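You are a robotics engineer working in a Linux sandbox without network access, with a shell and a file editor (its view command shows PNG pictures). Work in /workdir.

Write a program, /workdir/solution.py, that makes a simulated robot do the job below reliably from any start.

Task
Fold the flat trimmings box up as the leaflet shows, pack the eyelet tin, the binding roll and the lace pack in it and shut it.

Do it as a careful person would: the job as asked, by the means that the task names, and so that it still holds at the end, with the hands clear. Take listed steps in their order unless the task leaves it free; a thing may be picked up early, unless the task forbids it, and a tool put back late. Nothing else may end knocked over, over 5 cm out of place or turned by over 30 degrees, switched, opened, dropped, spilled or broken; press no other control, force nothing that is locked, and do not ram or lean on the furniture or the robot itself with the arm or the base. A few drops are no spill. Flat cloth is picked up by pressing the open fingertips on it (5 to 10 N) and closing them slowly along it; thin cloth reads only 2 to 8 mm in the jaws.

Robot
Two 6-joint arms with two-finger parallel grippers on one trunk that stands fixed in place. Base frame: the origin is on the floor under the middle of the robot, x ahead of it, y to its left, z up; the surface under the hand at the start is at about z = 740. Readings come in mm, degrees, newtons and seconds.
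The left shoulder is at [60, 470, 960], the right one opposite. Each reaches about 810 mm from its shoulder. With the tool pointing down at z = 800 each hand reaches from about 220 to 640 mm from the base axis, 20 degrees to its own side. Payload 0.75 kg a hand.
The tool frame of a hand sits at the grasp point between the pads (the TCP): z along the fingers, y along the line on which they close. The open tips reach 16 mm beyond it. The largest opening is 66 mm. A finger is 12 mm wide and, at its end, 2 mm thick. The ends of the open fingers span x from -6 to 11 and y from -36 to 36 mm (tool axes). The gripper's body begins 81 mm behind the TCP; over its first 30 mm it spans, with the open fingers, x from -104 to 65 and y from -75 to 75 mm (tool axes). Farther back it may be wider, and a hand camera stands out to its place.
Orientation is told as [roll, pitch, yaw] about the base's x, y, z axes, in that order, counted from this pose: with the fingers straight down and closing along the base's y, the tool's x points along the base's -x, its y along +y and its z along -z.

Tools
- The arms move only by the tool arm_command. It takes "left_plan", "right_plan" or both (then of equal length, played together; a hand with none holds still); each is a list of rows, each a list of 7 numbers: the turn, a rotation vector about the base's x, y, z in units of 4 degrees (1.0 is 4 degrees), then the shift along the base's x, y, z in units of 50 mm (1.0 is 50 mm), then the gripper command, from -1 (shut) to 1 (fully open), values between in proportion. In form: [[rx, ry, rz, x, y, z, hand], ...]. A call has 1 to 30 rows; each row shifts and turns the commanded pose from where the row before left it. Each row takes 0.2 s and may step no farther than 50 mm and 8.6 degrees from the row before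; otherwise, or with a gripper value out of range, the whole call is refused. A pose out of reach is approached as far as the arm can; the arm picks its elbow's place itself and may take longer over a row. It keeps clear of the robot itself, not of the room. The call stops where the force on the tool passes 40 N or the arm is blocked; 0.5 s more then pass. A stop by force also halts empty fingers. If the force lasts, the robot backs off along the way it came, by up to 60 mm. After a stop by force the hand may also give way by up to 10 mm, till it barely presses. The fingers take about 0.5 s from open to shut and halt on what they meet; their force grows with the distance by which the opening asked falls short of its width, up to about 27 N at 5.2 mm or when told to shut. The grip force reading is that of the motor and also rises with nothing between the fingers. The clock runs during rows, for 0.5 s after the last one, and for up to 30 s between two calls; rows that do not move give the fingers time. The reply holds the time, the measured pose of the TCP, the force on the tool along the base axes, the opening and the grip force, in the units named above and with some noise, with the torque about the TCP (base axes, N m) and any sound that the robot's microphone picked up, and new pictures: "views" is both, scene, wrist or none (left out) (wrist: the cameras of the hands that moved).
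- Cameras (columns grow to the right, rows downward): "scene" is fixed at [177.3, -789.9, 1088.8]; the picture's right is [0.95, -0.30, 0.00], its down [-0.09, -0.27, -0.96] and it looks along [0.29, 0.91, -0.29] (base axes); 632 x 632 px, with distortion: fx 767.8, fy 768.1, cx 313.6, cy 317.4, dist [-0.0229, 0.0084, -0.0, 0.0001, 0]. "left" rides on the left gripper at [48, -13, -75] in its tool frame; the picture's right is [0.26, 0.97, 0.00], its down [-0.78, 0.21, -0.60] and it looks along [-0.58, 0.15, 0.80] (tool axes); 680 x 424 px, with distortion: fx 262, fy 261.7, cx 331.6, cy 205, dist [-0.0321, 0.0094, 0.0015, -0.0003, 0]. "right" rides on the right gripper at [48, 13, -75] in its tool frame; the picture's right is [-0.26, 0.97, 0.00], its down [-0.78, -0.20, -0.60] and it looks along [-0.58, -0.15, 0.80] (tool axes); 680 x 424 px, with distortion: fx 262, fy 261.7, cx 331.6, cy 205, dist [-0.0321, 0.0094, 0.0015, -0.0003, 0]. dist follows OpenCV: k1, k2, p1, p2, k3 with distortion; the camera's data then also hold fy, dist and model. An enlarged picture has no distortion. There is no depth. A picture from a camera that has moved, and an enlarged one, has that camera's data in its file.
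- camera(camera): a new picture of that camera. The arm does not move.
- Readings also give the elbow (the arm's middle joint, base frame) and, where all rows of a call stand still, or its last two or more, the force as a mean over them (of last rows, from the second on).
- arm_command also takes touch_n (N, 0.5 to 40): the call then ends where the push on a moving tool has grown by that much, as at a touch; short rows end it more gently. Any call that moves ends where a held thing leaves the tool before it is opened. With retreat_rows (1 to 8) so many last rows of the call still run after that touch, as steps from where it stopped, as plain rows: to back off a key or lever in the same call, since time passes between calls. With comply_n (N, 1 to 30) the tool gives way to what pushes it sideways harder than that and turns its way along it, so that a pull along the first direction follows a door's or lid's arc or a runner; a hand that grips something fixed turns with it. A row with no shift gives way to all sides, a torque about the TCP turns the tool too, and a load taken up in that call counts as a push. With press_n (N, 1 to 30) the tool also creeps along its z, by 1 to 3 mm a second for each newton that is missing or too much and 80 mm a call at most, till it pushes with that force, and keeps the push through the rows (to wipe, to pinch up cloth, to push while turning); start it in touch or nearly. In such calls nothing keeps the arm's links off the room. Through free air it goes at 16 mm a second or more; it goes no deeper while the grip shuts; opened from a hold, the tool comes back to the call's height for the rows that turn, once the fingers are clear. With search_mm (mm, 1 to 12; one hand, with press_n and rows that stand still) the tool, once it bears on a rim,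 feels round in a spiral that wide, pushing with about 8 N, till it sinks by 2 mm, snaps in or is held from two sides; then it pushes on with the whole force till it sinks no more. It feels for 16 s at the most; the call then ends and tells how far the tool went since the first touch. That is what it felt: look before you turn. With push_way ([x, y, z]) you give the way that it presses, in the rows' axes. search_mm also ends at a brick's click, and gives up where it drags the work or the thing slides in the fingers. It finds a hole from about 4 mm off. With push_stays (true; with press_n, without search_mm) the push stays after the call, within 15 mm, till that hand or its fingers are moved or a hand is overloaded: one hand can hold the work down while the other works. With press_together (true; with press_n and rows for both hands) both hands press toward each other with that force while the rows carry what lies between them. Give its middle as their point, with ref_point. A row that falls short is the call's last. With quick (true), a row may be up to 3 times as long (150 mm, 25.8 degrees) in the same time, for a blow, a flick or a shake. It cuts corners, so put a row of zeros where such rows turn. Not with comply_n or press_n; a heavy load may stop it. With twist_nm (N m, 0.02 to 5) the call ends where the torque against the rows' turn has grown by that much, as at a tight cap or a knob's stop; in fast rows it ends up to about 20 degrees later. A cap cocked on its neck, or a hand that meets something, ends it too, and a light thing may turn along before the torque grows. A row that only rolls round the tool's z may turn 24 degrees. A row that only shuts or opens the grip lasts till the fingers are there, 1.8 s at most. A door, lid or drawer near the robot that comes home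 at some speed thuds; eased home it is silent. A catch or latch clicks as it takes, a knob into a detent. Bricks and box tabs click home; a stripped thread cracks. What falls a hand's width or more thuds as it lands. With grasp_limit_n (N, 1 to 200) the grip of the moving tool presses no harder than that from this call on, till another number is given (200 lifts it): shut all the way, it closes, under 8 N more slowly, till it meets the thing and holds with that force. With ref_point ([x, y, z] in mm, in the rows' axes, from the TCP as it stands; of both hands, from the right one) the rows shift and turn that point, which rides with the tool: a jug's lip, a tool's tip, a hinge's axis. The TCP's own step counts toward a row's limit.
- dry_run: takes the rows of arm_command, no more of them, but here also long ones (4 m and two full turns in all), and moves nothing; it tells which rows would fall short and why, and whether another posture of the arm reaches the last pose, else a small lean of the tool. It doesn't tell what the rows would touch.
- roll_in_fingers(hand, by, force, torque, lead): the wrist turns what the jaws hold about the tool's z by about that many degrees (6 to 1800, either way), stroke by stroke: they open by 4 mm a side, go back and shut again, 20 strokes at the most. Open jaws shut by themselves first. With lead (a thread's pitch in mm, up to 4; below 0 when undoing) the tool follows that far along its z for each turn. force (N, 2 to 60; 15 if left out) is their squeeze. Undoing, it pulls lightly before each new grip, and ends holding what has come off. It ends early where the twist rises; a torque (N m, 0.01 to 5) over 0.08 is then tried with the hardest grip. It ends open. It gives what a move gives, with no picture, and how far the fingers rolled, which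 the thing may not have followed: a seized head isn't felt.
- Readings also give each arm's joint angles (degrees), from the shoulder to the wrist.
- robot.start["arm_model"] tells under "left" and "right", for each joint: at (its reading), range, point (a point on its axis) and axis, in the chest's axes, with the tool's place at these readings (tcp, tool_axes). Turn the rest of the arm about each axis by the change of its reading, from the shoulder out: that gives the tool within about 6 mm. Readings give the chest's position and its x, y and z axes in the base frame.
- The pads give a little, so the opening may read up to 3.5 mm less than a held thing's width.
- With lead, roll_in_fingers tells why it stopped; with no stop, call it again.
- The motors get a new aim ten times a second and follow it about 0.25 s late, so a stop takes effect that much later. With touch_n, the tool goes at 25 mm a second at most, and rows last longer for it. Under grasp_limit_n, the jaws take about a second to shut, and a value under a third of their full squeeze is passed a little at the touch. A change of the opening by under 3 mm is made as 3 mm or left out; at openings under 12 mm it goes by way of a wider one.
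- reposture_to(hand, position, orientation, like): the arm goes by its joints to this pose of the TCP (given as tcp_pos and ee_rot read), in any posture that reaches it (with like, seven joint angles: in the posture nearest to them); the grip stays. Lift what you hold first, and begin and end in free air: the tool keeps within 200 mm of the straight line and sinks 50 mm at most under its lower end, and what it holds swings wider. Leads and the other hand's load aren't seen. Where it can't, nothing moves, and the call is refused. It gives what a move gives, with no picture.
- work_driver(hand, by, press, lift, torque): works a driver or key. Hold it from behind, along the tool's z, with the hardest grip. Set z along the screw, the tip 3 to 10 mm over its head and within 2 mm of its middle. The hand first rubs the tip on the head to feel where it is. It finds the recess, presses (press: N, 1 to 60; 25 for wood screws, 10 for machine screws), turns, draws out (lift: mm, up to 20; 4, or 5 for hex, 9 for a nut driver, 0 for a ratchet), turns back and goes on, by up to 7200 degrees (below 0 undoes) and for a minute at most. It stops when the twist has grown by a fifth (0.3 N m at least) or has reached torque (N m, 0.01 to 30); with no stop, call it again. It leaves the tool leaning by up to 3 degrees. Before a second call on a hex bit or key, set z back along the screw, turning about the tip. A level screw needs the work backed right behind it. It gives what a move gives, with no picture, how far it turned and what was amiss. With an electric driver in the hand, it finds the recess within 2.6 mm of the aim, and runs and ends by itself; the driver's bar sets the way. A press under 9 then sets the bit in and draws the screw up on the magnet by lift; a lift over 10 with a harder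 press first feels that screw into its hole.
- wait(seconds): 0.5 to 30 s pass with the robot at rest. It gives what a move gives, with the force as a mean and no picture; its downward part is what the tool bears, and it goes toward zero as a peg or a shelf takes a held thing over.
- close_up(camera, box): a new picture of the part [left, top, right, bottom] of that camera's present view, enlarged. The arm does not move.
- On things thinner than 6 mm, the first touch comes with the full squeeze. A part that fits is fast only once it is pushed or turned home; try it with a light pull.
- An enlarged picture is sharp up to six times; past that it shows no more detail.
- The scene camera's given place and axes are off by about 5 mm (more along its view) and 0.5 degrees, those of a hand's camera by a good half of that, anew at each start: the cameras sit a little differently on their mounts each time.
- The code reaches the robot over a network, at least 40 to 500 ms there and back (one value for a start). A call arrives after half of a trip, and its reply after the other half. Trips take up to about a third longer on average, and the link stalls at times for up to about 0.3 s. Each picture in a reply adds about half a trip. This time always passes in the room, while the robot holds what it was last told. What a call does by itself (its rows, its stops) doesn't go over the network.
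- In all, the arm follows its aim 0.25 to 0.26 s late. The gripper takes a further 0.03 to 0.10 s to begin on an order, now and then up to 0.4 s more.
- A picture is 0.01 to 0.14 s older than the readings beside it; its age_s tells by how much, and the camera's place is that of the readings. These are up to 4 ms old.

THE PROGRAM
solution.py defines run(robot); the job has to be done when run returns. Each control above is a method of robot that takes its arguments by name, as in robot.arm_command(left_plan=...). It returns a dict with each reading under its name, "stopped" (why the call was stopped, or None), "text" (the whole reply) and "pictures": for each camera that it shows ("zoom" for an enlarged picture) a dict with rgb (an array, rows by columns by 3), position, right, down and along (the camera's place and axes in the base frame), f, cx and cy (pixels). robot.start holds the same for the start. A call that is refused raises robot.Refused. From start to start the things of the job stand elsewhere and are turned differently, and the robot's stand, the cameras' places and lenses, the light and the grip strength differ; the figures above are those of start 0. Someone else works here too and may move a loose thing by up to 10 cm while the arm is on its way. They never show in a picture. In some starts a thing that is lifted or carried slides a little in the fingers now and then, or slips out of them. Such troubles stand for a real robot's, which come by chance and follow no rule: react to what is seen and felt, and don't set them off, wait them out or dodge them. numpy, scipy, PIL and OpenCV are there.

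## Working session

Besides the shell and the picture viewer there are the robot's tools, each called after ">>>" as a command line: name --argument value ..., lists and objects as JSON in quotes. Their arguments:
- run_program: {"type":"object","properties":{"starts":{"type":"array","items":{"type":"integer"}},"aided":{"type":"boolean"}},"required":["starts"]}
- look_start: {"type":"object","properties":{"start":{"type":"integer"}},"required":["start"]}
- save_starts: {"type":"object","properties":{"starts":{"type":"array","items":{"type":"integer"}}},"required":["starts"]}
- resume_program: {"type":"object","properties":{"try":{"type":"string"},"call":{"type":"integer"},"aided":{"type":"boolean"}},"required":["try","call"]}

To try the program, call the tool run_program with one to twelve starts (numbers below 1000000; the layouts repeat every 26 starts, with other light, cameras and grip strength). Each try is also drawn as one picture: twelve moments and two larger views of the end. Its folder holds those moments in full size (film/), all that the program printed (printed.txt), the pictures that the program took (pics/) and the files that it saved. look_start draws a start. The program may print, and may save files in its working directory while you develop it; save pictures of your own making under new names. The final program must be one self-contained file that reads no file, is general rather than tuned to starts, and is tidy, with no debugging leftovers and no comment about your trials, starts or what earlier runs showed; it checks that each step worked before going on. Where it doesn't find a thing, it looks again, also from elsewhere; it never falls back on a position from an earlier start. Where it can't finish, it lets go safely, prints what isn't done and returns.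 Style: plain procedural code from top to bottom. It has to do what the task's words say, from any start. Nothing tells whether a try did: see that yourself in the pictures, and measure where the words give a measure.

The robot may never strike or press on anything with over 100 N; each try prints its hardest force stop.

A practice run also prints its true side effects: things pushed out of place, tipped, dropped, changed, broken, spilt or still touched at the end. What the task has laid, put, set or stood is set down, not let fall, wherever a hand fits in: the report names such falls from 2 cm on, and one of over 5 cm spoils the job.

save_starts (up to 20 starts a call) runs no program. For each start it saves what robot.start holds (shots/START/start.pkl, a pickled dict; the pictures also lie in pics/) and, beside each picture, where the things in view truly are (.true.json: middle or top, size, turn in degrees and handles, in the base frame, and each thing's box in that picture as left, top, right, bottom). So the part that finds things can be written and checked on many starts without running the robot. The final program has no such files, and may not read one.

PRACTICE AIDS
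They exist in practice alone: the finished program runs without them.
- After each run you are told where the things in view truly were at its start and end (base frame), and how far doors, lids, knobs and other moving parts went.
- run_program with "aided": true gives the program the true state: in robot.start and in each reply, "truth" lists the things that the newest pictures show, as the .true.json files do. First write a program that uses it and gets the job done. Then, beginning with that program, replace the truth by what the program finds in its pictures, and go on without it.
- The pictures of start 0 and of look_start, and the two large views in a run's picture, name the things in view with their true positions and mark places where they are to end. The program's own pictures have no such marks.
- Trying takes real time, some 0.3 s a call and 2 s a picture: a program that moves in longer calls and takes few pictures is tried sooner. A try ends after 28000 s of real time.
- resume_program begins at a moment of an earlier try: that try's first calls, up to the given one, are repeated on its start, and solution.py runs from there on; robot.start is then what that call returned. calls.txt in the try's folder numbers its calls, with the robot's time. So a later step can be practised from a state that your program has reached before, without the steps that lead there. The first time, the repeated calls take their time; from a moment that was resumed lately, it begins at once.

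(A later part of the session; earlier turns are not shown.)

```bash
cd /workdir/dev; cat p5_fold.py
```

```text
# ---------------------------------------------------------------- holding and shifting the box

def lid_hand():
    return HANDS[S.mirror < 0]


def front_hand():
    return HANDS[S.mirror > 0]


def holding_pose(h, p, roll=90):
    R = reaching(h, p, roll * SIDE[h])
    return p + corner_rise(R) * UP, R


def hold(h, u, v, roll=90, force=19):
    """Presses the shut fingertips on a spot of card that lies on the table."""
    p, R = holding_pose(h, at(u, v, CARD), roll)
    travel(h, p + 25 * UP, R, 0)
    move(h, (p,), pushing(-force * UP), step=6)


def lift_off(*hands):
    go({h: [(pose(h)[0], None, None, ZERO), (pose(h)[0] + 25 * UP,)] for h in hands}, step=8)


def pinch_wall(h, p, R, force=0):
    """Takes an upright wall between the fingers and pushes it down with that force."""
    travel(h, p + 45 * UP, R, 44)
    settle(h)
    move(h, (p,), step=8)
    move(h, fingers(0), STAY, STAY, pushing(-force * UP), grasp_limit_n=200)
    if not 1 < opening(h) < 13:
        raise Trouble("the wall was missed")


def release_wall(h):
    move(h, (pose(h)[0], None, None, ZERO), fingers(36), STAY, (pose(h)[0] + 50 * UP,), step=12)


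def hold_for(h, spots, options, poses, purpose=None):
    """Holds the box down with the other hand so that this one has room for its poses, and tells the option chosen."""
    def score(option, spot):
        holder = holding_pose(OTHER[h], at(*spot[:2], CARD), spot[2])
        other = balls(OTHER[h], *holder, 0)
        return min(room(OTHER[h], *holder, other=NOBODY), room_along(h, poses(*option), other))

    option, spot = choose([(option, spot) for option in options for spot in spots], score, 4, purpose)
    note("hold_for", option, spot)  #dev
    hold(OTHER[h], *spot)
    return option


FOR_FAR, FOR_NEAR, FOR_LID, FOR_PACKING = range(4)
STATION = {FAR: FOR_FAR, NEAR: FOR_NEAR}


def stations():
    """The places of the box at which the hands reach its far half, its near half, the lid's flaps and its inside well."""
    places = (398, -22, 24), (max(440, S.front + 135), -55, 20), (max(475, S.front + 216), -50, 33), (420, -25, 30)
    return [np.array([x, y * S.mirror, 90 + (yaw - 90) * S.mirror]) for x, y, yaw in places]


def shift_to(place):
    shift = place - S.est["box"]
    return np.r_[shift[:2], wrap(shift[2])]


def lies_at(place, slack=1):
    return (abs(shift_to(place)) < slack * np.array([8, 14, 4])).all()


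def carried(p, shift):
    """Where a point of the box comes to when the box is shifted and turned."""
    return at(0, 0) + np.r_[shift[:2], 0] + rz(shift[2]) @ (p - at(0, 0))


def drag_blank(place):
    """Slides the flat blank to a place with a fingertip of each hand; they go a little farther, as the card lags behind."""
    shift, lid, front = shift_to(place), lid_hand(), front_hand()
    goal, shift = S.est["box"] + shift, shift + np.clip(0.3 * shift, [-12, -25, -10], [12, 25, 10])

    def score(lid_spot, front_spot):
        worst = 99
        for t in (0, 0.5, 1):
            a, b = holding_pose(lid, carried(at(*lid_spot, CARD), t * shift)), holding_pose(front, carried(at(*front_spot, CARD), t * shift))
            worst = min(worst, room(lid, *a, other=balls(front, *b, 0)), room(front, *b, other=balls(lid, *a, 0)),
                        (min(a[0][0], b[0][0]) - S.front - 15) / 3)
        return worst

    spots = dict(zip((lid, front), choose([((u, v), (w, -100)) for u, v in ((60, 150), (60, 200), (20, 170), (100, 180), (113, 90))
                                           for w in (0, 40, -40, 70)], score)))
    for h in spots:
        hold(h, *spots[h], force=13)
    start = {h: pose(h)[0] for h in HANDS}
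    count = int(max(norm(carried(start[h], shift) - start[h]) for h in HANDS) / 12) + 1
    push = {h: 3 * unit(carried(start[h], shift / 10) - start[h]) for h in HANDS}
    for k in range(1, count + 6):
        aim = {h: carried(start[h], shift * min(k / count, 1)) for h in HANDS}
        go({h: [(aim[h], holding_pose(h, aim[h])[1], 0, push[h] - 13 * UP)] for h in HANDS}, step=6)
        lag = {h: (aim[h] - pose(h)[0]) * [1, 1, 0] for h in HANDS}
        line = unit(aim["left"] - aim["right"])
        stretch = (lag["left"] - lag["right"]) @ line / 2 * line
        if k >= count and max(norm(lag[h] - SIDE[h] * stretch) for h in HANDS) < 3:
            break
        for h in HANDS:
            force = (push[h] + 0.6 * np.linalg.solve(softness(h), lag[h] - SIDE[h] * stretch)) * [1, 1, 0]
            push[h] = force * min(1, 8 / norm(force))
    lift_off(*HANDS)
    S.est["box"] = goal


def slide_by_wall(place):
    """Slides the box to a place by its front wall or, till that is made, by its far side."""
    shift = shift_to(place)
    if "front wall" in S.fixed:
        h, p, e, t = front_hand(), at(0, -65.7, 25), way(0, -1), way(-1, 0)
    else:
        h, p, e, t = lid_hand(), at(91.5, 25, 20), way(1, 0), way(0, 1)
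    R, = choose([(grip(e, 0, t, along, flip),) for along in (20, 25, 15, 30, 10, 35, 40) for flip in (1, -1)],
                lambda R: room_along(h, [(p, R, 30), (carried(p, shift), rz(shift[2]) @ R, 30)]), 6)
    pinch_wall(h, p, R)
    p, count = np.r_[pose(h)[0][:2], p[2]], int(max(norm(shift[:2]) / 15, abs(shift[2]) / 5)) + 1
    move(h, *[(carried(p, shift * t), rz(shift[2] * t) @ R) for t in np.linspace(0, 1, count + 1)], step=10, swivel=3)
    settle(h)
    S.est["box"] = S.est["box"] + shift
    release_wall(h)


# ---------------------------------------------------------------- folding

def hinge_of(name, aside=0):
    """A point on the hinge of a panel that lies flat, the panel's outward direction and that of its hinge."""
    panel = PANELS[name]
    along = abs(panel.out[[1, 0, 2]])
    return at(*(panel.hinge + aside * along)[:2]), way(*panel.out), way(*along)


def lift_edge(h, hinge, e, t, along, flip, width, tilt):
    """Starts a crease: one fingertip stands behind it while the other takes the panel's edge and rolls it up.

    The jaws are never asked to close so far that the standing fingertip could slide onto the panel."""
    inset = min(12, 58 - width)
    gap = width + inset + 7

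    def about(c, lean, span, asked=None):
        R = grip(e, lean, t, along, flip)
        return between(c, R, -e, span), R, asked

    c = hinge - inset * e + (CARD + 6 * sin(along)) * UP
    high = c + (gap * sin(7) - CARD) * UP
    travel(h, *about(high + 22 * UP, 7, gap, gap))
    move(h, about(high + 5 * UP, 7, gap), step=5)
    settle(h)
    move(h, about(high, 7, gap), pushing(-10 * UP), STAY, STAY, step=3)
    table = finger(h, e)[2]
    move(h, about(c, 2.6, gap), about(c, -2, gap), pushing(-21 * UP), STAY, swivel=2.5)
    c = finger(h, -e)
    level = -2 + np.degrees((finger(h, e)[2] - table) / gap)
    move(h, about(c, level, gap), STAY, swivel=2.5)
    move(h, *[about(c + 0.6 * max(0, d - 7) * e, level + 0.04 * d, gap - min(d, 7 + 0.6 * (d - 7)), gap - d) for d in (3.5, 7, 10.5)],
         STAY, STAY)
    move(h, pushing(-21 * UP - 3 * e), fingers(width - 2), STAY, STAY, grasp_limit_n=13)
    note("lift", h, along, flip, "table", table - TABLE - 6 * sin(along), "level", level, "edge", (finger(h, e) - hinge) @ e - width, "behind", opening(h) - width)  #dev
    c, behind = finger(h, -e), np.clip(opening(h) - width, 0, 15)
    move(h, *[about(c, lean, behind * cos(lean) + np.sqrt(width**2 - (behind * sin(lean)) ** 2)) for lean in np.linspace(0, -tilt, 7)[1:]],
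         STAY, swivel=2.5)
    note("gap", opening(h) - width, S.reply[h + "_gripper_force"])  #dev
    c, gap = finger(h, -e), opening(h) + 8
    move(h, about(c, -tilt, gap, gap), pushing(ZERO), about(c + 15 * swing(-e, 50), -tilt, gap), grasp_limit_n=200)


def start_crease(name, aside, hands):
    hinge, e, t = hinge_of(name, aside)
    width = PANELS[name].width

    def score(option):
        h, s, along, flip = option
        return room_along(h, [(hinge + 15 * e + z * UP, grip(e, lean, s * t, along, flip), width + 15)
                              for lean, z in ((7, 28), (0, 3), (-18, 9), (-36, 16))])

    options = [((h, s, along, flip),) for along in (0, 10, 20, 25, 30) for h in hands for s in (1, -1) for flip in (1, -1)]
    (h, s, along, flip), = choose(options, score, 6, "start " + name)
    lift_edge(h, hinge, e, s * t, along, flip, width, 36)
    S.est = folded(S.est, {name: 16})


def bend_over(name, aside, h, spots, top):
    """Gets a fingertip under a raised panel and bends it over to the angle top, from where it springs back."""
    hinge, e, t = hinge_of(name, aside)
    width, gap = PANELS[name].width, 30

    def sweep(a, R):
        n, corner = swing(e, a + 90), 6 * abs(R[2, 0])
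        radius = width - np.interp(a, [0, 30, 60], [6, 7, 11])
        return between(hinge + radius * swing(e, a) + CARD / 2 * (UP - n) + corner * abs(n[2]) * UP, R, e, gap), R, n

    def low(r, z, R):
        return between(hinge + (width + r) * e + (z + 6 * abs(R[2, 0])) * UP, R, e, gap)

    def poses(s, along, flip):
        R = grip(e, 24, s * t, along, flip)
        return [(low(25, 5, R), R, gap)] + [(*sweep(a, R)[:2], gap) for a in (10, 90, top)]

    s, along, flip = hold_for(h, spots, [(s, along, flip) for along in (0, 10, 20, 25, 30, 35) for s in (1, -1) for flip in (1, -1)], poses)
    R, first = grip(e, 24, s * t, along, flip), max(8, angle(name) - 22)
    if first > 12:
        travel(h, sweep(first, R)[0] - 40 * R[:, 2], R, gap)
        move(h, sweep(first, R)[:2], step=8)
    else:
        travel(h, low(25, 14, R), R, gap, height=810)
        move(h, (low(19, 5, R),), step=3)
        glide(h, low(7, 3, R))
        glide(h, low(-5, 3, R))
    push = crank(h, lambda a: sweep(a, R), [first, *[a for a in (18, 30, 45, 60, 75, 90, 105, 118, 130, 140, 150) if first < a < top - 6], top - 5])
    for force in np.arange(push, 19, 1.5):
        p, _, n = sweep(top + 2, R)
        move(h, (p, R, None, force * n), STAY)
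        d = finger(h, e) - hinge - (CARD / 2 + 6 * abs(R[2, 0] * n[2])) * UP
        reached = azimuth([d @ e, d[2]]) + np.degrees(CARD / 2 / norm([d @ e, d[2]]))
        if reached > top:
            break
    note("bent", name, push, force, reached)  #dev
    call("wait", seconds=3)
    rest = 0.62 * (top - 7)
    move(h, *[(*sweep(a, R)[:2], None, ZERO) for a in np.linspace(top - 15, rest - 16, 5)], (sweep(rest - 16, R)[0] + 40 * UP,), step=8)
    S.est = folded(S.est, {name: rest})
    park(h)
    lift_off(OTHER[h])


# The corners of the shut fingertips, and the ways in which the fingers' edges run from them.
SHUT_TIP = np.array([(6 * x, 2 * y, 0) for x in (1, -1) for y in (1, -1)])
SHUT_EDGES = np.array([(0.15 * x, 0.28 * y, -1) for x in (1, -1) for y in (1, -1)])


def fold_ear(s, end):
    """Swings an ear round behind its wall with the shut fingertips, while the other hand holds the box."""
    name, top = WHICH[s] + ("back ear" if end > 0 else "front ear"), 149
    h, out, inward = lid_hand() if end > 0 else front_hand(), way(0, end), way(-s, 0)
    first = min(angle(name), 60) - 16

    def sweep(a, R):
        n = cos(a) * inward - sin(a) * out
        corners, edges = SHUT_TIP @ R.T, SHUT_EDGES @ R.T
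        standoff = CARD / 2 + (np.r_[corners, corners + edges * 23 / edges[:, 2:]] @ n).max()
        return at(91.5 * s, 65.7 * end, 15) + (38 if end > 0 else 44) * (cos(a) * out + sin(a) * inward) - standoff * n, R, n

    def poses(along, lean, flip):
        R = grip(out, lean, -inward, along, flip)
        return [(sweep(first, R)[0] - 40 * R[:, 2], R)] + [sweep(a, R)[:2] for a in (first, 0, 45, 90, 120, top)]

    if end > 0:
        options = [(along, lean, flip) for along, lean in ((20, 15), (20, 20), (17, 20), (25, 15), (14, 23)) for flip in (1, -1)]
        along, lean, flip = hold_for(h, [(-10, -45, 90), (20, -45, 90)], options, poses, name)
    else:
        def score(option, holder):
            pinch = at(91.5 * s, 36, 20), grip(way(s, 0), 0, way(0, 1), *holder)
            other = balls(OTHER[h], *pinch, 3)
            return min(room(OTHER[h], *pinch, 44, NOBODY), room_along(h, poses(*option), other))

        options = [(along, lean, flip) for along in (20, 10, 0, -10, -20, -25, -30, -35) for lean in (15, 8) for flip in (1, -1)]
        holders = [(along, flip) for along in ((0, 10, 20) if s == NEAR else (15, 25)) for flip in (1, -1)]
        (along, lean, flip), holder = choose([(option, holder) for option in options for holder in holders], score, 2.5, name)
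        note("ear", along, lean, flip, holder)  #dev
        pinch_wall(OTHER[h], at(91.5 * s, 36, 20), grip(way(s, 0), 0, way(0, 1), *holder), 6)
        S.est["box"] = S.est["box"] + np.r_[way(in_box(pose(OTHER[h])[0])[0] - 91.5 * s, 0)[:2], 0]
    R = grip(out, lean, -inward, along, flip)
    travel(h, sweep(first, R)[0] - 40 * R[:, 2], R, 0)
    move(h, sweep(first, R)[:2], step=8)
    crank(h, lambda a: sweep(a, R), [*np.arange(first + 14, top - 5, 14), top, top], 0.3, 0.003, 4)
    call("wait", seconds=3)
    move(h, *[(*sweep(a, R)[:2], None, ZERO) for a in (120, 95, 70)], (sweep(70, R)[0] - 45 * R[:, 2],), step=8)
    S.est = folded(S.est, {name: 86})
    park(h)
    if end > 0:
        lift_off(OTHER[h])
    else:
        release_wall(OTHER[h])


def start_wall_top():
    hinge, e, t = hinge_of("wall top", 14)
    lift_edge(front_hand(), hinge, e, -t, 20, 1, PANELS["wall top"].width + PANELS["inner wall"].width, 40)
    S.est = folded(S.est, {"wall top": 13})


# Angles of front wall, wall top and inner wall; how far from the edge the upper finger bears; lean; opening; push down.
FRONT_ROLL = [(0, 45, 4, 15, 45, 0, 0), (15, 62, 6, 13, 42, 0, 0), (45, 65, 6, 12, 40, 10, 0), (65, 70, 8, 12, 38, 30, 0),
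              (72, 98, 10, 12, 35, 48, 1), (88, 88, 10, 12, 35, 46, 1), (89, 92, 35, 11, 25, 44, 1), (89, 92, 52, 8, 10, 42, 1),
              (89, 92, 62, 3, 0, 42, 1)]
FRONT = ("front wall", "wall top", "inner wall")


def roll_front():
    """Rolls the front wall over the ears and pinches the inner wall home till its tabs click."""
    h, e, t, along = front_hand(), way(0, -1), way(-1, 0), 25

    def rolled(front, top, inner, inset, lean, gap, push):
        total, R = front + top + inner, grip(e, lean, t, along)
        n = -swing(e, total + 90)
        edge = at(0, -69, CARD / 2) + 43.1 * swing(e, front) + 6.7 * swing(e, front + top) + 41.2 * swing(e, total)
        c = (edge - inset * swing(e, max(total, 112 - lean)) + 1.8 * n + 2 * np.clip((200 - total) / 60, 0, 1) * e
             + 6 * sin(along) * max(n[2], 0) * UP)
        return between(c, R, -e, gap), R, gap, -push * UP

    now = [max(angle(name), 0) for name in FRONT]
    if sum(now) > 135:
        rows, approach = FRONT_ROLL[4:], [36 * e + 22 * UP, 30 * e + 8 * UP, 15 * e + 7 * UP]
    else:
        later = [row for row in FRONT_ROLL if sum(row[:3]) > sum(now) + 15]
        rows, approach = [(*now, 7, *later[0][4:6], 0), *later], [14 * e + 15 * UP, 9 * e]
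    hold(OTHER[h], 0, 35, force=16)
    p, R, gap, _ = rolled(*rows[0])
    travel(h, p + approach[0], R, gap, height=810)
    move(h, *[(p + offset,) for offset in approach[1:]], step=6)
    follow(h, [rolled(*keyframe(rows, k)) for k in np.arange(0, len(rows) - 0.4, 0.5)])
    move(h, (at(0, -65.7, 9), grip(e, 0, t, along), 42, ZERO))
    for _ in range(4):
        move(h, fingers(0), *[STAY] * 7)
        trace(h, "pinch", S.clicks)  #dev
        if opening(h) < 10:
            seat_tabs(h)
            break
    move(h, fingers(max(30, opening(h) + 8)), STAY, (pose(h)[0] + 60 * UP,), step=10, grasp_limit_n=200)
    S.est = folded(S.est, dict(zip(FRONT, (89, 88, 92))))
    park(h)
    lift_off(OTHER[h])


def seat_tabs(h):
    """Strokes the inner wall down with a light pinch till its tabs click into the floor, and once more."""
    for stroke in range(4):
        p, locked = np.r_[pose(h)[0][:2], TABLE + 22], S.clicks
        move(h, fingers(13), (p,), step=5)
        move(h, fingers(0), STAY, STAY, grasp_limit_n=9)
        move(h, (p - 12 * UP, None, None, -19 * UP), STAY, STAY, pushing(ZERO), step=4)
        trace(h, "dragged", S.clicks)  #dev
        if locked and stroke:
            break


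def lid_point(back, lid, r, out=0):
    """A point so far along the lid and so far out from it, at these angles of back wall and lid."""
    e = way(0, 1)
    return at(0, 69, CARD / 2) + 43.1 * swing(e, back) + r * swing(e, back + lid) + out * swing(e, back + lid - 90)


def sideways_options(alongs):
    return [(s, along, flip) for along in alongs for s in (1, -1) for flip in (1, -1)]


def raise_back():
    """Lifts the lid by its flap to start the back wall's crease, then pushes it upright from behind."""
    h, e = lid_hand(), way(0, 1)

    def by_flap(back, s, along, flip):
        lean = 12 - back / 2
        return lid_point(back, min(back, 8), 128.1) + 14 * swing(e, 90 - lean), grip(e, lean, way(s, 0), along, flip)

    def from_behind(back, s, along, flip):
        lid = min(angle("lid") + (back - angle("back wall")) / 2, 10)
        inset = np.interp(back, [20, 60, 90], [26, 18, 10])
        return lid_point(back, lid, 128.1, 1.5) - inset * swing(e, max(67, back + lid)), grip(e, 45, way(s, 0), along, flip)

    hold(OTHER[h], 0, -30, force=18)
    if angle("back wall") < 14:
        option = choose(sideways_options((0, 10, 20)), lambda *x: room_along(h, [(*by_flap(back, *x), 34) for back in (0, 20, 40, 58)]), 6)
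        p, R = by_flap(0, *option)
        travel(h, p - 45 * R[:, 2], R, 34)
        move(h, (p,), step=8)
        move(h, fingers(0), STAY, STAY)
        if opening(h) < 1:
            raise Trouble("the flap was missed")
        move(h, *[(*by_flap(back, *option), None, 1.5 * swing(e, back)) for back in (5, 10, 20, 30, 40, 50, 58)], step=12)
        move(h, *[(*by_flap(back, *option), None, ZERO) for back in (40, 27)], step=12)
        p, R = by_flap(27, *option)
        move(h, fingers(40), STAY, (p - 45 * R[:, 2],), step=12)
        S.est = folded(S.est, {"back wall": 20})
    else:
        first = angle("back wall")
        option = choose(sideways_options((0, 10, 20, 25)), lambda *x: room_along(h, [from_behind(back, *x) for back in (first, 65, 90)]), 6)
        p, R = from_behind(first, *option)
        travel(h, p + 35 * e, R, 0)
        move(h, (p,), *[from_behind(back, *option) for back in np.linspace(first, 92, 6)[1:]], STAY, STAY, step=8)
        move(h, *[from_behind(back, *option) for back in (80, 65, 50)], (from_behind(50, *option)[0] + 35 * e,), step=12)
        S.est = folded(S.est, {"back wall": 42})
    park(h)
    lift_off(OTHER[h])


# Angles of back wall and lid; how far along the lid the upper finger bears; lean.
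LID_SWING = [(70, 6, 100, 45), (85, 10, 70, 45), (90, 18, 50, 45), (90, 35, 50, 42), (90, 52, 56, 34), (90, 66, 58, 30)]


def shut_lid():
    """Brings the lid over with one hand, then tucks the flap in and presses the lid down with the other."""
    h, front, e = lid_hand(), front_hand(), way(0, 1)

    def round_corner(back, lid, r, lean, s, along, flip):
        R, total = grip(e, lean, way(s, 0), along, flip), back + lid
        c = (lid_point(back, lid, 128.1, 1.5) - (128.1 - r) * swing(e, max(67, total)) + 6 * sin(along) * max(-cos(total), 0) * UP
             + 2 * np.clip((135 - total) / 45, 0, 1) * swing(e, total - 90))
        return between(c, R, -e, 65), R, 65

    now = angle("back wall"), angle("lid")
    rows = [(*now, 105, 45)] + [(back, max(lid, now[1]), *rest) for back, lid, *rest in LID_SWING if back > now[0] + 3 or lid > now[1] + 8]
    R, = choose([(grip(way(-1, 0), lean, -e, along, flip),) for along in (50, 45) for lean in (0, 10, 20) for flip in (1, -1)],
                lambda R: room(front, at(0, -60, 50), R))
    p = at(0, -60, 46 + corner_rise(R))
    travel(front, p + 15 * UP, R, 0)
    settle(front)
    move(front, (p,), pushing(-15 * UP), step=5)
    option = choose([(1, 20, -1)] + sideways_options((0, 10, 20, 25)), lambda *x: room_along(h, [round_corner(*row, *x) for row in rows]), 6)
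    p, R, gap = round_corner(*rows[0], *option)
    travel(h, p + 35 * swing(e, sum(now) - 90), R, gap, height=880)
    move(h, (p,), step=8)
    for k in range(1, len(rows)):
        move(h, *[round_corner(*keyframe(rows, x), *option) for x in (k - 0.5, k)], step=8)
        settle(h, 1)
    move(h, pushing(-2 * UP))
    move(front, (pose(front)[0], None, None, ZERO), (pose(front)[0] + way(0, -50, 30),), step=8)
    S.est = folded(S.est, {"back wall": 90, "lid": 62})
    travel(front, *aimed(front, at(0, -20, 60), 170, 45, 280, 0), 66, height=860)
    if not fit_views([close_view(camera, box_points(), 25) for camera in (front, "scene")], ("lid", "flap")) or angle("lid") < 45:
        raise Trouble("the lid has not come over")
    tuck_flap(front)
    move(h, (S.goal[h][0] + way(0, 40, 40), None, None, ZERO), step=8)
    leave_lid(front)


def leave_lid(h):
    call("wait", seconds=3)
    move(h, pushing(ZERO), (pose(h)[0] + 50 * UP,), step=4)
    S.est = folded(S.est, {"back wall": 87, "lid": 93, "flap": 87})


def press_lid():
    """Presses a lid whose flap is tucked in down flush with the walls."""
    h = front_hand()
    p, R = holding_pose(h, at(0, -38, 45))
    travel(h, p + 45 * UP, R, 0)
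    move(h, (p, None, None, -3 * UP), step=4)
    settle(h)
    leave_lid(h)


def tuck_flap(h):
    """Cups the lid's front edge: the lower finger swings the flap in, the upper one takes the lid down and stays on it."""
    e, t, back, first = way(0, 1), way(-1, 0), angle("back wall"), angle("lid")
    along, gap = 20, 27
    R = grip(-e, 45, t, along)

    def cupped(lid, flap, r):
        total = back + lid + flap
        return between(lid_point(back, lid, 128.1) + r * swing(e, total) + 2.5 * swing(e, total - 90), R, -e, gap), R, swing(e, total + 90)

    p, _, n = cupped(first, angle("flap"), 24)
    travel(h, p - 25 * n, R, gap + 12, height=850)
    move(h, (p - 6 * n,), step=6)
    settle(h)
    push = crank(h, lambda flap: cupped(first, flap, np.interp(flap, [60, 105], [24, 21])), [*np.arange(angle("flap") + 8, 104, 12), 108], 0.5, 0.03, 6)
    for lid in np.linspace(first, 167 - back, 4)[1:]:
        p, _, n = cupped(lid, 108, 21)
        move(h, (p, R, gap, push * n - 1.5 * UP), step=4)
        trace(h, "down", lid)  #dev
    c = finger(h, e)
    for lean, gap in ((30, 29), (15, 37), (-3, 44)):
        R = grip(-e, lean, t, along)
        move(h, (between(c, R, e, gap), R, gap, -2 * UP), swivel=4)
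        trace(h, "off flap", lean)  #dev
    move(h, (between(np.r_[c[:2], TABLE + 47.5], R, e, gap),), STAY, step=3)
    settle(h)
    trace(h, "pressed")  #dev
```

```bash
cd /workdir/dev; cat p7_run.py p9_dev.py
```

```text
# ---------------------------------------------------------------- the job

def draw_back(h):
    """Takes a hand up and home by plain commands, wherever it has got to."""
    step = (15 * UP + 5 * unit((shoulder(h) - pose(h)[0]) * [1, 1, 0])) / 50
    for _ in range(5):
        if pose(h)[0][2] < TABLE + 140:
            call("arm_command", views="none", **{h + "_plan": [[0, 0, 0, *map(float, step), S.gap[h] / 33 - 1]] * 4})
    command_joints(h, joints_for(h, home(h), reaching(h, home(h))))


def let_go():
    """After trouble: sets down what is held, opens the fingers a little and draws both hands back."""
    def attempt(*steps):
        for step in steps:
            with contextlib.suppress(Trouble):
                return step()

    def set_down(h):
        p, R = pose(h)
        move(h, (p, R, None, ZERO), (np.r_[p[:2], TABLE + 4 + CARD * is_inside(p) + corner_rise(R)],), step=5)

    def back_off(h):
        p, R = pose(h)
        move(h, (p, R, None, ZERO), fingers(S.gap[h]), STAY, (p - 30 * R[:, 2] + 25 * UP,), step=8, grasp_limit_n=200)
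        park(h)

    h, S.held = S.held, None
    if h and opening(h) > 15:
        attempt(lambda: set_down(h), lambda: set_down(h))
    for h in sorted(set(HANDS) - S.idle | S.lost, key=lambda h: (norm(S.goal[h][2]), h)):
        S.gap[h] = min(66, opening(h) + 10) if opening(h) > 1 else 0
        attempt(lambda: back_off(h), lambda: back_off(h), lambda: draw_back(h), lambda: draw_back(h))


def repeat(what, done, step, look, tries=4):
    """Does a step and looks at the outcome, again and again till it is done."""
    for _ in range(tries):
        if done():
            return
        try:
            note("==", what)  #dev
            step()
        except Trouble as trouble:
            print(f"{what}: {trouble}")
            note("TROUBLE", trouble)  #dev
            let_go()
        look()
    if not done():
        raise Trouble(f"could not {what}")


def move_box(index, slack=1):
    """Brings the box to one of its stations, having cleared the table for this and the later ones."""
    place = stations()[index]
    if lies_at(place, slack):
        return
    note_things(overview())
    area, flat = work_area(index), angle("far side") < 60
    for name in WIDTH:
        repeat(f"put the {name} aside", lambda: apart(outline_of(name, S.things[name]), area) > (35 if flat else 20),
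               lambda: put_aside(name, area), see)
    slide = drag_blank if flat else slide_by_wall
    repeat("move the box", lambda: lies_at(place), lambda: slide(place), see)


def fold_up(name, station, least, top, asides, hands, spots):
    """Folds a panel up from the table till it stays at the least angle; the first of the hands bends it over."""
    tops = [top]

    def step():
        move_box(station, slack=1.5)
        if angle(name) < 10:
            start_crease(name, asides[0], hands)
        else:
            if angle(name) > least - 20:
                tops.append(min(tops[-1] + 8, 170))
            bend_over(name, asides[1], hands[0], spots, tops[-1])

    repeat(f"fold the {name} up", lambda: angle(name) > least, step, lambda: see(*beyond(name)), tries=8)


def fold_sides():
    fold_up("far side", FOR_FAR, 75, 137, (25, 17), [lid_hand()], [(-10, -45, 90), (-30, -45, 90)])
    fold_up("near side", FOR_NEAR, 75, 143, (-48, -34), [front_hand()], [(10, 25, 90), (10, 25, 0), (30, 45, 90)])


def fold_ears():
    def step():
        move_box(STATION[s], slack=1.5)
        fold_ear(s, end)

    for s, end, name in ((NEAR, 1, "near back ear"), (NEAR, -1, "near front ear"), (FAR, 1, "far back ear"), (FAR, -1, "far front ear")):
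        repeat(f"fold the {name} in", lambda: angle(name) > 74, step, lambda: see(name), tries=5)


def lock_front():
    def step():
        fold_ears()
        move_box(FOR_FAR, slack=2)
        if sum(angle(name) for name in FRONT) < 8:
            start_wall_top()
        else:
            roll_front()

    guesses = [dict(zip(FRONT, angles)) for angles in ((0, 0, 0), (0, 14, 0), (10, 30, 0), (30, 45, 0), (50, 55, 10), (51, 55, 55), (89, 88, 92))]
    repeat("lock the front wall", lambda: S.clicks and angle("front wall") > 80,
           step, lambda: see(guesses=guesses), tries=8)
    S.est = folded(S.est, {"front wall": 89, "wall top": 88, "inner wall": 92, "near front ear": 90, "far front ear": 90})
    S.hidden = {"inner wall", "near front ear", "far front ear"}
    S.fixed = {*FRONT, *S.hidden}


def fold_lid():
    lid, front = lid_hand(), front_hand()
    fold_up("near wing", FOR_LID, 88, 161, (0, 0), [front, lid], [(30, 200, 0), (30, 200, 90), (50, 210, 90)])
    fold_up("far wing", FOR_LID, 88, 161, (15, 15), [lid, front], [(-15, 150, 0), (-15, 150, 90), (-30, 130, 90)])
    fold_up("flap", FOR_LID, 50, 113, (20, 20), [lid, front], [(0, 155, 90), (0, 135, 90), (0, 155, 0)])


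def lift_lid():
    move_box(FOR_PACKING)
    repeat("raise the back wall", lambda: angle("back wall") > 33, raise_back, lambda: see("back wall", "lid"), tries=5)


def pack_things():
    def look(name):
        see()
        if name not in note_things(S.views):
            find_thing(name)

    note_things(overview())
    for _ in range(3):
        for name in WIDTH:
            repeat(f"pack the {name}", lambda: is_packed(name), lambda: pack(name), lambda: look(name), tries=5)
    if not all(is_packed(name) for name in WIDTH):
        raise Trouble("the things don't stay in their places")


def shut_box():
    def is_tucked():
        return angle("back wall") > 80 and angle("back wall") + angle("lid") > 160

    def is_flush():
        flush, ajar = [overlap(S.views, folded(S.est, {"lid": total - angle("back wall")})) for total in (180, 172)]
        note("flush", flush - ajar)  #dev
        return flush > ajar

    def step():
        if is_tucked():
            press_lid()
        else:
            shut_lid()

    guesses = [{"back wall": back, "lid": lid, "flap": flap} for back, lid, flap in
               ((42, 0, 60), (48, 15, 60), (50, 35, 65), (55, 50, 70), (70, 65, 70), (86, 82, 90), (87, 93, 87))]
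    repeat("shut the lid", lambda: is_tucked() and is_flush(), step, lambda: see("back wall", "lid", guesses=guesses), tries=5)


def find_everything():
    for camera in CAMERAS:
        learn_camera(camera, S.robot.start["pictures"][camera])
    for h in HANDS:
        command_joints(h, read_joints(h))
    views = find_blank()
    S.front, *S.ends = find_table(views)
    note_things(views)
    note("table", S.front, S.ends, S.things)  #dev
    for name in WIDTH:
        if name not in S.things:
            find_thing(name)


def run(robot):
    vars(S).update(robot=robot, reply=robot.start, clicks=0, mirror=1, held=None, lens={}, things={}, tried={}, fixed=set(), hidden=set(), lost=set(),
                   idle=set(HANDS), command={}, goal={}, bias={}, gap=dict.fromkeys(HANDS, 66))
    S.est = {"box": np.array([440.0, -57, 0]), **{name: np.zeros(1) for name in FOLDS},
             **{h + " joints": np.zeros(6) for h in HANDS}, **{camera + " camera": np.zeros(6) for camera in CAMERAS}}
    steps = [("finding the blank and the things", find_everything), ("the sides", fold_sides), ("the ears", fold_ears),
             ("the front wall", lock_front), ("the lid's flaps", fold_lid), ("the back wall", lift_lid),
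             ("packing", pack_things), ("shutting", shut_box)]
    first = begin(robot)  #dev
    for index, (_, step) in enumerate(steps):
        if not first <= index <= LAST: continue  #dev
        S.stage = index  #dev
        try:
            step()
        except Trouble as trouble:
            let_go()
            print(f"Stopped: {trouble}. Not done: {', '.join(what for what, _ in steps[index:])}.")
            note("GAVE UP", trouble)  #dev
            return
    print("The box is folded, packed and shut.")
# ---------------------------------------------------------------- development only
np.set_printoptions(precision=1, suppress=True, linewidth=250)
S.calls = 0; S.truth = {}; S.verbose = 0; S.keep = 0; S.stage = 0; LAST = 9; RESUME = None; VERBOSE = 0; DRAGS = 0; TRIES = 8; STAGE = None; KEEP = 0
def plain(x):
    if isinstance(x, (float, np.floating)): return round(float(x), 1)
    if isinstance(x, np.ndarray): return str(x.round(1)) if x.ndim < 2 else 'R'
    if isinstance(x, (list, tuple)): return '(' + ' '.join(str(plain(y)) for y in x) + ')'
    if isinstance(x, dict): return ' '.join(f'{k}:{plain(v)}' for k, v in x.items())
    return x
def note(*a): print(' '.join(' '.join(str(plain(x)) for x in (S.calls, *a)).replace('[ ', '[').split()), file=open('log.txt', 'a'))
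CAP = 2400
S.peak = {h: (0, 0) for h in HANDS}; S.foreseen = {}
def foresee(h, q, lag, force):
    lev, sag, play = statics(h, q); fore = rz(q[0]) @ ry(q[1] + q[2] - 90)
    axes = np.array([UP, rz(q[0])[:, 1], rz(q[0])[:, 1], fore[:, 0], (fore @ rx(q[3]))[:, 1], forward(h, q)[1][:, 2]])
    S.foreseen[h] = F = np.linalg.lstsq(np.c_[lev, axes], lag * play * SERVO, rcond=0.01)[0][:3] + force
    S.peak[h] = max(S.peak[h], (norm(F), q[2]))
def took(reply):
    for h in HANDS:
        if h in S.foreseen and h + '_wrist_force' in reply:
            print(S.calls, h, *np.round(reply[h + '_wrist_force']), *np.round(-S.foreseen.pop(h)), round(S.peak[h][0]), round(read_joints(h)[2]), file=open('force.txt', 'a'))
            S.peak[h] = (0, 0)
    if reply.get('time_s', 0) > CAP: note('CAP'); raise RuntimeError('cap')
    if 'truth' in reply and reply.get('pictures'):
        for t in reply['truth']: S.truth[t['name']] = dict(t, call=S.calls)
def save(force=False):
    if S.keep or force:
        state = {k: v for k, v in vars(S).items() if k not in ('robot', 'views')}
        state['reply'] = {k: v for k, v in S.reply.items() if k != 'pictures'}
        state['lens'] = {c: SimpleNamespace(**{**vars(l), 'picture': {**l.picture, 'rgb': np.zeros((*l.picture['rgb'].shape[:2], 0))}}) for c, l in S.lens.items()}
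        pickle.dump(state, open('state%d.pkl' % S.calls, 'wb'))
def begin(robot):
    took(robot.start); S.verbose = VERBOSE
    if RESUME:
        vars(S).update(pickle.load(open(RESUME, 'rb'))); S.verbose = VERBOSE
        if 'left_tcp_pos' in robot.start: S.reply = robot.start
    S.keep = KEEP
    return S.stage if STAGE is None else STAGE
def true_name(name):
    for s, which in WHICH.items():
        if name.startswith(which): return 'flat trimmings box ' + ('left ' if s * S.mirror < 0 else 'right ') + name[len(which):].replace('wing', 'lid wing')
    return 'flat trimmings box ' + name.replace('flap', 'lid flap')
def true_est():
    b = S.truth['flat trimmings box']; e = {'box': np.array([*b['centre'][:2], b['yaw']])}
    for n in FOLDS: e[n] = np.array([S.truth.get(true_name(n), {}).get('now', 0.0)])
    return e
def short(n): return ''.join(w[0] for w in n.split()) if n not in ('flap', 'far wing', 'near wing') else {'flap': 'fl', 'far wing': 'fwg', 'near wing': 'nwg'}[n]
def report(tag, views, est=None):
    est = est or S.est; t = true_est() if S.truth else None
    d = est['box'] - t['box'] if t else ZERO; d = np.r_[d[:2], wrap(d[2])]
    note(tag, 'agree %.2f' % agreement(views, est)[0], est['box'], d if t else '', ' '.join(
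        '%s=%.0f' % (short(n), est[n][0]) + ('/%.0f' % t[n][0] if t and true_name(n) in S.truth and S.calls - S.truth[true_name(n)]['call'] < 4 and abs(t[n][0] - est[n][0]) > 3.5 else '')
        for n in FOLDS if n not in S.fixed and (abs(est[n][0] - getattr(S, 'shown', {}).get(n, 0)) > 3.5 or t and true_name(n) in S.truth and S.calls - S.truth[true_name(n)]['call'] < 4 and abs(t[n][0] - est[n][0]) > 3.5)))
    S.shown = {n: est[n][0] for n in FOLDS}
    if tag == 'blank': note({k: est[k] for k in CALIBRATION if k != 'box'})
    pickle.dump(([(v.camera, v.picture) for v in views], est, S.truth), open('views%d.pkl' % S.calls, 'wb')) if tag != 'blank' else None
    save(True)
def trace(h, *a):
    level = VERBOSE.get(S.stage, 0) if isinstance(VERBOSE, dict) else VERBOSE
    if level:
        level = level if S.truth else 1
        if level > 1: call('camera', camera='scene'); save()
        p, R = pose(h); g = opening(h); e = true_est() if level > 1 else None
        names = {3: FRONT, 7: ('back wall', 'lid', 'flap', 'near wing', 'far wing')}.get(S.stage) or [n for n in FOLDS if e and n in PANELS and true_name(n) in S.truth and abs(e[n][0] - angle(n)) > 3.5]
        r0 = lambda x: np.round(x).astype(int)
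        note(h[0], *[r0(x) if isinstance(x, np.ndarray) else x for x in a], r0(in_box(p + R[:, 1] * g / 2)), r0(in_box(p - R[:, 1] * g / 2)) if g > 1 else '', 'err', r0(in_box(p) - in_box(S.goal[h][0])), 'g', g,
             ' '.join('%s=%.0f' % (short(n), e[n][0]) for n in names) if e else '', r0(e['box']) if e else '')
```

```bash
cd /workdir/dev; cat p4_look.py p6_pack.py
```

```text
# ---------------------------------------------------------------- the table and the things

PACK, TIN, ROLL = "lace pack", "eyelet tin", "binding roll"
THING_HEIGHT = 17
WIDTH = {PACK: 28, TIN: 51, ROLL: 50}
PACK_LENGTH = 90
COLOURED_AREA = {PACK: 2400, TIN: 1650, ROLL: 1900}


def find_table(views):
    """The x of the table's front edge and the y of its right and left ends: sharp steps, beside which the views disagree."""
    x, y = np.arange(140, 640, 2.0), np.arange(-680, 680, 2.0)
    maps = np.ma.masked_invalid([[table_map(view, layer, x, y, outside=np.nan) for layer in (np.log(view.light), 2 * view.warmth)]
                                 for view in views])

    def edginess(maps):
        def usual(values):
            return np.ma.median(np.ma.median(abs(values).sum(1), axis=0), axis=0).filled(0)

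        discord = ndimage.maximum_filter1d(np.minimum(usual(maps - np.ma.median(maps, axis=0)), 0.3), 13)
        return np.pad(usual(maps[..., 4:] - maps[..., :-4]), 2) * discord

    front = x[np.argmax(edginess(maps[:, :, abs(y) < 330][:, :, ::4]) * (x > 170) * (x < 400))]
    ends = edginess(maps[..., x > front][..., ::4].swapaxes(2, 3))
    return front, y[np.argmax(ends * (y < -260))], y[np.argmax(ends * (y > 260))]


def coloured(view, name):
    if name == PACK:
        return (view.warmth > 0.7) & (view.green > 0.26)
    if name == ROLL:
        return (view.warmth > 0.35) & (view.green < -0.16)
    return (view.warmth < -0.3) & (view.light > 0.3)


def sight(view, name, base=0, least=0.75):
    """Where a thing that stands at this height over the table shows in a view: x, y and the turn of its long axis."""
    cell = 1.5
    x, y = np.arange(S.front - 8, 800, cell), np.arange(S.ends[0] - 8, S.ends[1] + 8, cell)
    layer, footprint = coloured(view, name).astype(np.float32), True
    for z in [THING_HEIGHT] if name == TIN else [0, THING_HEIGHT]:
        patch = cv2.morphologyEx((table_map(view, layer, x, y, TABLE + base + z) > 0.5).astype(np.uint8), cv2.MORPH_CLOSE, disc(7))
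        outlines = cv2.findContours(patch, cv2.RETR_EXTERNAL, cv2.CHAIN_APPROX_SIMPLE)[0]
        if not outlines:
            return None
        footprint = footprint & cv2.fillConvexPoly(0 * patch, cv2.convexHull(max(outlines, key=cv2.contourArea)), 1)
    points = np.argwhere(footprint)[:, ::-1] * cell + [x[0], y[0]]
    S.ratio = len(points) * cell**2 / COLOURED_AREA[name]  #dev
    if not least < len(points) * cell**2 / COLOURED_AREA[name] < 1.35:
        return None
    return np.r_[points.mean(0), azimuth(np.linalg.eigh(np.cov(points.T))[1][:, 1])]


def locate(views, name, **options):
    """The sighting of a thing that agrees best with the others, or None."""
    sightings = [found for view in views if (found := sight(view, name, **options)) is not None]
    return min(sightings, key=lambda a: sum(norm(a[:2] - b[:2]) for b in sightings), default=None)


# ---------------------------------------------------------------- looking

CAMERAS = (*HANDS, "scene")
SURVEYS = [(105, 35, 400, 0), (150, 20, 360, 70), (80, 25, 400, 30)]  # azimuth, zenith angle, distance, spin
CALIBRATION_VIEWS = [(40, 200, 180, 12, 400, 90), (0, 0, 170, 10, 340, 0), (0, 40, 180, 25, 300, -90), (0, 0, 90, 20, 300, 140),
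                     (-20, 60, -120, 30, 280, 90), (0, 0, 200, 35, 330, 90), (0, 0, 70, 45, 300, 60), (0, 0, 70, 45, 300, -60)]


def aimed(h, target, az, zenith, distance, spin):
    """Tip and tool axes with which the hand's camera, so far from the target, sees it just past the fingers."""
    e = rz(az * SIDE[h])[:, 0]
    R = grip(e, zenith, rz(-90 * SIDE[h]) @ -e) @ rz(spin * SIDE[h]) @ ry(14)
    return target + distance * swing(e, 90 - zenith) + R @ (TIP - [48, -13 * SIDE[h], -75]), R


def park(h, survey=0):
    """Takes the hand up to where its camera overlooks the box."""
    points = box_points()
    target = np.clip((points.min(0) + points.max(0)) / 2, [380, -60, TABLE], [480, 60, TABLE + 40])
    p, R = aimed(h, target + [0, 25 * SIDE[h], 0], *SURVEYS[survey])
    if h not in S.idle or norm(p - S.goal[h][0]) > 40 or norm(turn_between(R, S.goal[h][1])) > 5:
        travel(h, p, R, 66, height=930)
    S.idle.add(h)


def overview(survey=0):
    for h in HANDS:
        park(h, survey)
    return [full_view(camera) for camera in CAMERAS]


def find_blank():
    """Finds the blank, and from many views of it how far the joints and cameras are off their readings."""
    for survey in range(len(SURVEYS)):
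        views = overview(survey)
        S.est["box"] = search_blank(views)
        S.mirror = 1 if abs(S.est["box"][2]) < 90 else -1
        for h in HANDS:
            for x, y, *view in CALIBRATION_VIEWS:
                p, R = aimed(h, np.array([440 + x, (60 + y) * SIDE[h] + at(0, 57)[1] / 2, TABLE]), *view)
                if room(h, p, R, 66) > -3:
                    travel(h, p, R, 66, height=860)
                    views.append(full_view(h))
            park(h)
        corners = {h: find_tip_corners(h, views) for h in HANDS}
        S.est = refine(views, S.est, CALIBRATION, (50, 40, 30, 20, 12, 7, 4, 3, 3),
                       lambda est: np.ravel([own_picture(h, est, TIP_CORNERS) - corners[h] for h in HANDS]) / 0.7)
        for h in HANDS:
            S.goal[h] = [*pose(h), ZERO]
        report("blank", views)  #dev
        if agreement(views, S.est)[0] > 0.72:
            return views
    raise Trouble("the blank was not found")


def fit_views(views, folds, guesses=()):
    """Takes over the fit to these views if it is a good one."""
    def doubtful(est):
        return [name for name in FOLDS if name not in S.fixed and (found := agreement(views, est, [name]))[0] < 0.25 and found[1] > 25]

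    est = fit_box(views, S.est, folds, guesses)
    if doubts := doubtful(est):
        note("doubts", doubts)  #dev
        est = max(est, fit_box(views, est, doubts), key=lambda trial: agreement(views, trial)[0])
    if good := agreement(views, est)[0] > 0.55:
        S.est = est
    report("see" if good else "BAD", views, est)  #dev
    return good


def see(*folds, guesses=()):
    """Looks at the box, also from elsewhere if need be, and brings its estimate up to date; the named folds have moved."""
    for h in HANDS:
        park(h)
    S.views = [close_view(camera, box_points(), 40) for camera in CAMERAS]
    if fit_views(S.views, folds, guesses):
        return
    for survey in (1, 2, 0):
        S.views = overview(survey)
        if fit_views(S.views, folds, guesses):
            return
    raise Trouble("the box can't be made out")


def note_things(views):
    """Takes over the places of those things that the views show, and tells which they are."""
    seen = {name: found for name in WIDTH if (found := locate(views, name)) is not None}
    S.things.update(seen)
    return seen


def find_thing(name):
    """Looks for a thing from all sides of the box and then over both ends of the table."""
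    for survey in range(len(SURVEYS)):
        if name in note_things(overview(survey)):
            return
    for x, y in ((420, 300), (540, 240), (340, 380)):
        for h in HANDS:
            travel(h, *aimed(h, np.array([x, y * SIDE[h], TABLE]), 170, 20, 340, 0), 66, height=930)
            if name in note_things([full_view(h)]):
                return
    raise Trouble(f"the {name} was not found")
# ---------------------------------------------------------------- moving the things

def outline_of(name, place):
    """Spheres (x, y, z, radius) that hold a thing at a place (x, y, turn)."""
    spread = np.linspace(-1, 1, 5) * (PACK_LENGTH - WIDTH[PACK] + 8) / 2 if name == PACK else [0]
    return np.array([(*(place[:2] + s * rz(place[2])[:2, 0]), TABLE + 8, WIDTH[name] / 2 + (name == PACK)) for s in spread])


def others_than(name):
    return np.concatenate([outline_of(other, S.things[other]) for other in S.things if other != name] + [[[0, 0, 0, 0]]])


def is_inside(p):
    u, v, _ = in_box(np.r_[p[:2], TABLE])
    return abs(u) < 88 and abs(v) < 66


def route(place, target):
    """The stops (x, y, lift) on a thing's way: low over the table and round the lid, high only over the box's wall."""
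    stops = [(place, 28), (target, 28)]
    if is_inside(target) and not is_inside(place):
        (_, v, _), (u_end, v_end, _) = in_box(np.r_[place[:2], 0]), in_box(np.r_[target[:2], 0])
        detour = [at(u_end, -125)] if v < -100 else [at(185, min(v, 260)), at(185, 130)] * int(v > 130) + [at(148, v_end)]
        stops = [(place, 28), *[(p, 28) for p in detour], (detour[-1], 54), (target, 54)]
    return np.array([(*p[:2], lift) for p, lift in [(place, CARD * is_inside(place)), *stops, (target, CARD * is_inside(target))]])


def carrying(stops, R, gap, swivel):
    """The hand's poses at these stops; it has done its turn before it crosses the wall."""
    z = 3.5 + corner_rise(R) + abs(R[2, 1]) * gap / 2
    offset = np.r_[R[:2, 2] * (10 - z), TABLE + z]
    lengths = np.cumsum(np.r_[0, norm(np.diff(stops[:, :2], axis=0), axis=1)])
    turns = [rz(swivel * t) for t in np.clip(lengths / (lengths[max(2, len(stops) - 4)] + 1e-6), 0, 1)]
    return [(p + T @ offset, T @ R) for p, T in zip(stops, turns)]


def finely(path, step=50, swivel=30):
    """A path of poses with more poses in between; its turns are about the vertical."""
    poses = path[:1]
    for (a, A), (b, B) in zip(path, path[1:]):
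        spin = turn_between(A, B)
        poses += [(a + (b - a) * t, turn(*spin * t) @ A) for t in np.linspace(0, 1, int(max(norm(b - a) / step, norm(spin) / swivel)) + 2)[1:]]
    return poses


def plan_grasp(name, target, closings):
    """The best way to take a thing to a target, where the fingers are to close along one of those azimuths.

    Returns its score, the hand, its axes and opening at the thing and its turn on the way."""
    place = S.things[name]
    h, stops = "left" if (place[1] + target[1]) > 0 else "right", route(place, target)
    obstacles = np.r_[np.c_[box_points(), np.full(len(box_points()), 2)], others_than(name)]
    obstacles = obstacles[obstacles[:, 2] > TABLE + 6]

    def grasp(along, lean, flip, start, end):
        e, skew = rz(start)[:, 0], abs(cos(start - place[2])) if name == PACK else 0
        gap = min(66, WIDTH[name] + (10 if is_inside(place) else 20) + 25 * skew)
        return grip(e, lean, np.cross(UP, e), along, flip), gap, wrap(end - start)

    def score(*option):
        R, gap, swivel = grasp(*option)
        path = carrying(stops, R, gap, swivel)
        worst = min(room(h, *path[1]), room(h, *path[-2]))
        if worst > -3:
            way_there = finely(path[1:])
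            jump = abs(np.diff([joints_for(h, *x)[5] for x in way_there])).max()
            worst = min(worst, 90 - jump, *[room(h, *x) for x in way_there], apart(balls(h, *path[0], gap), obstacles) + 2)
            if worst > -3:
                worst = min(worst, *[apart(balls(h, *x, WIDTH[name] + 7), obstacles) + 6 for x in way_there])
        return worst

    if name == PACK:
        options = [(along, lean, flip, place[2] + side + skew, end) for along in (0, 10, 20, 30, 38) for lean in (0, 8, -8, 14, -14)
                   for skew in (0, 12, -12, 24, -24) for side in (90, -90) for flip in (1, -1) for end in closings]
        options.sort(key=lambda x: x[0] + 3 * abs(x[1]) + 200 * abs(cos(x[3] - place[2])))
    else:
        options = [(along, 0, flip, end + swivel, end) for along in (0, 10, 20, 30, 38) for swivel in sorted(range(-150, 151, 15), key=abs)
                   for flip in (1, -1) for end in closings]
    option = choose(options, score, 3)
    note("grasp", name, option, score(*option))  #dev
    return score(*option), h, *grasp(*option)


def pick_up(name, target, closings):
    """Takes a thing, after a last look at it from just above; tells the hand and its path to the target."""
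    for _ in range(4):
        _, h, R, gap, swivel = plan_grasp(name, target, closings)
        before = S.things[name]
        travel(h, carrying(route(before, target), R, gap, swivel)[0][0] - 75 * R[:, 2], R, 66, height=850)
        found = sight(full_view(h), name, CARD * is_inside(before))
        note("hover", name, before, found, S.truth.get(name, {}).get("centre"))  #dev
        if found is None:
            find_thing(name)
            continue
        S.things[name] = found
        if norm(found[:2] - before[:2]) < 10 and (name != PACK or abs(sin(found[2] - before[2])) < 0.12):
            break
    else:
        raise Trouble(f"the {name} doesn't stay put")
    (p, _), *path = carrying(route(found, target), R, gap, swivel)
    move(h, (p + 22 * UP, R, gap), step=15)
    settle(h)
    glide(h, p)
    if pose(h)[0][2] > p[2] + 5:
        raise Trouble(f"a finger has come down on the {name}")
    S.held = h
    move(h, fingers(0), STAY, STAY, STAY, grasp_limit_n=16)
    note("took", name, opening(h), pose(h)[0] - p)  #dev
    if abs(opening(h) - WIDTH[name] + 1) > 5:
        raise Trouble(f"the {name} was missed")
    return h, path


def bring(name, target, closings):
    """Carries a thing to a target and sets it down."""
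    h, (lifted, *on_the_way, above, (down, R)) = pick_up(name, target, closings)
    move(h, lifted, step=6)
    for poses in (on_the_way, [above]):
        if poses:
            move(h, *poses, step=15)
            settle(h)
    move(h, (down + 12 * UP,), step=6)
    glide(h, down)
    move(h, pushing(-2 * UP), STAY)
    note("set", name, opening(h), pose(h)[0] - down)  #dev
    if abs(opening(h) - WIDTH[name]) > 8:
        raise Trouble(f"the {name} has slipped out")
    S.held, S.things[name] = None, np.r_[target[:2], azimuth(R[:, 1]) + 90]
    move(h, fingers(WIDTH[name] + 7), STAY, pushing(ZERO), (pose(h)[0] + 60 * UP,), step=8, grasp_limit_n=200)


def work_area(first):
    """Points of the table that the box covers at this station, at the later ones and on the way to them."""
    flat = np.concatenate(list(COVER.values()))
    points, box = [], S.est["box"]
    for index, place in list(enumerate(stations()))[first:]:
        if index >= FOR_LID:
            flat = flat[flat[:, 1] > -90]
        shift = np.r_[place[:2] - box[:2], wrap(place[2] - box[2])]
        points += [flat @ box_axes(box + shift * t).T + [*(box + shift * t)[:2], TABLE] for t in np.linspace(0.15, 1, 4)]
        box = place
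    return np.concatenate(points)


def put_aside(name, area):
    """Sets a thing on the nearest free spot of its side of the table, within easy reach."""
    place = S.things[name]
    h, blocked = "left" if place[1] > 0 else "right", np.r_[area, box_points()]

    def cost(spot):
        outline = outline_of(name, spot)
        margin = min(outline[:, 0].min() - S.front, outline[:, 1].min() - S.ends[0], S.ends[1] - outline[:, 1].max()) - outline[0, 3]
        shortfall = max(0, 52 - apart(outline, blocked), 35 - apart(outline, others_than(name)), 2 * (20 - margin))
        return 30 * shortfall + norm(spot[:2] - place[:2]) + max(0, spot[0] - 480)

    yaws = (0, 45 * SIDE[h], -45 * SIDE[h]) if name == PACK else (0,)
    spots = [np.array([x, y * SIDE[h], yaw]) for x in range(330, 561, 15) for y in range(200, 451, 15) for yaw in yaws]
    spot = min(spots, key=cost)
    note("aside", name, place, spot, cost(spot))  #dev
    bring(name, spot, [spot[2] + 90, spot[2] - 90] if name == PACK else range(-180, 180, 45))
    find_thing(name)


def slot(name):
    """A thing's place in the box: the pack lies along the wall on the right, the tin and the roll beside it."""
    if name == PACK:
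        return at(0, -20 if S.mirror > 0 else 30)
    return at(36 if name == TIN else -36, 26 if S.mirror > 0 else -20)


def is_packed(name):
    place = S.things[name]
    askew = name == PACK and abs(rz(place[2])[:, 0] @ way(0, 1)) > 0.3
    return norm(place[:2] - slot(name)[:2]) < 13 and not askew


def pack(name):
    across = [90] if name == PACK else [0, 20, -20, 35, -35]
    closings = [azimuth(way(1, 0)) + skew + side for skew in across for side in (0, 180)]
    if plan_grasp(name, slot(name), closings)[0] < -1 and not is_inside(S.things[name]):
        put_aside(name, box_points())
    bring(name, slot(name), closings)
```

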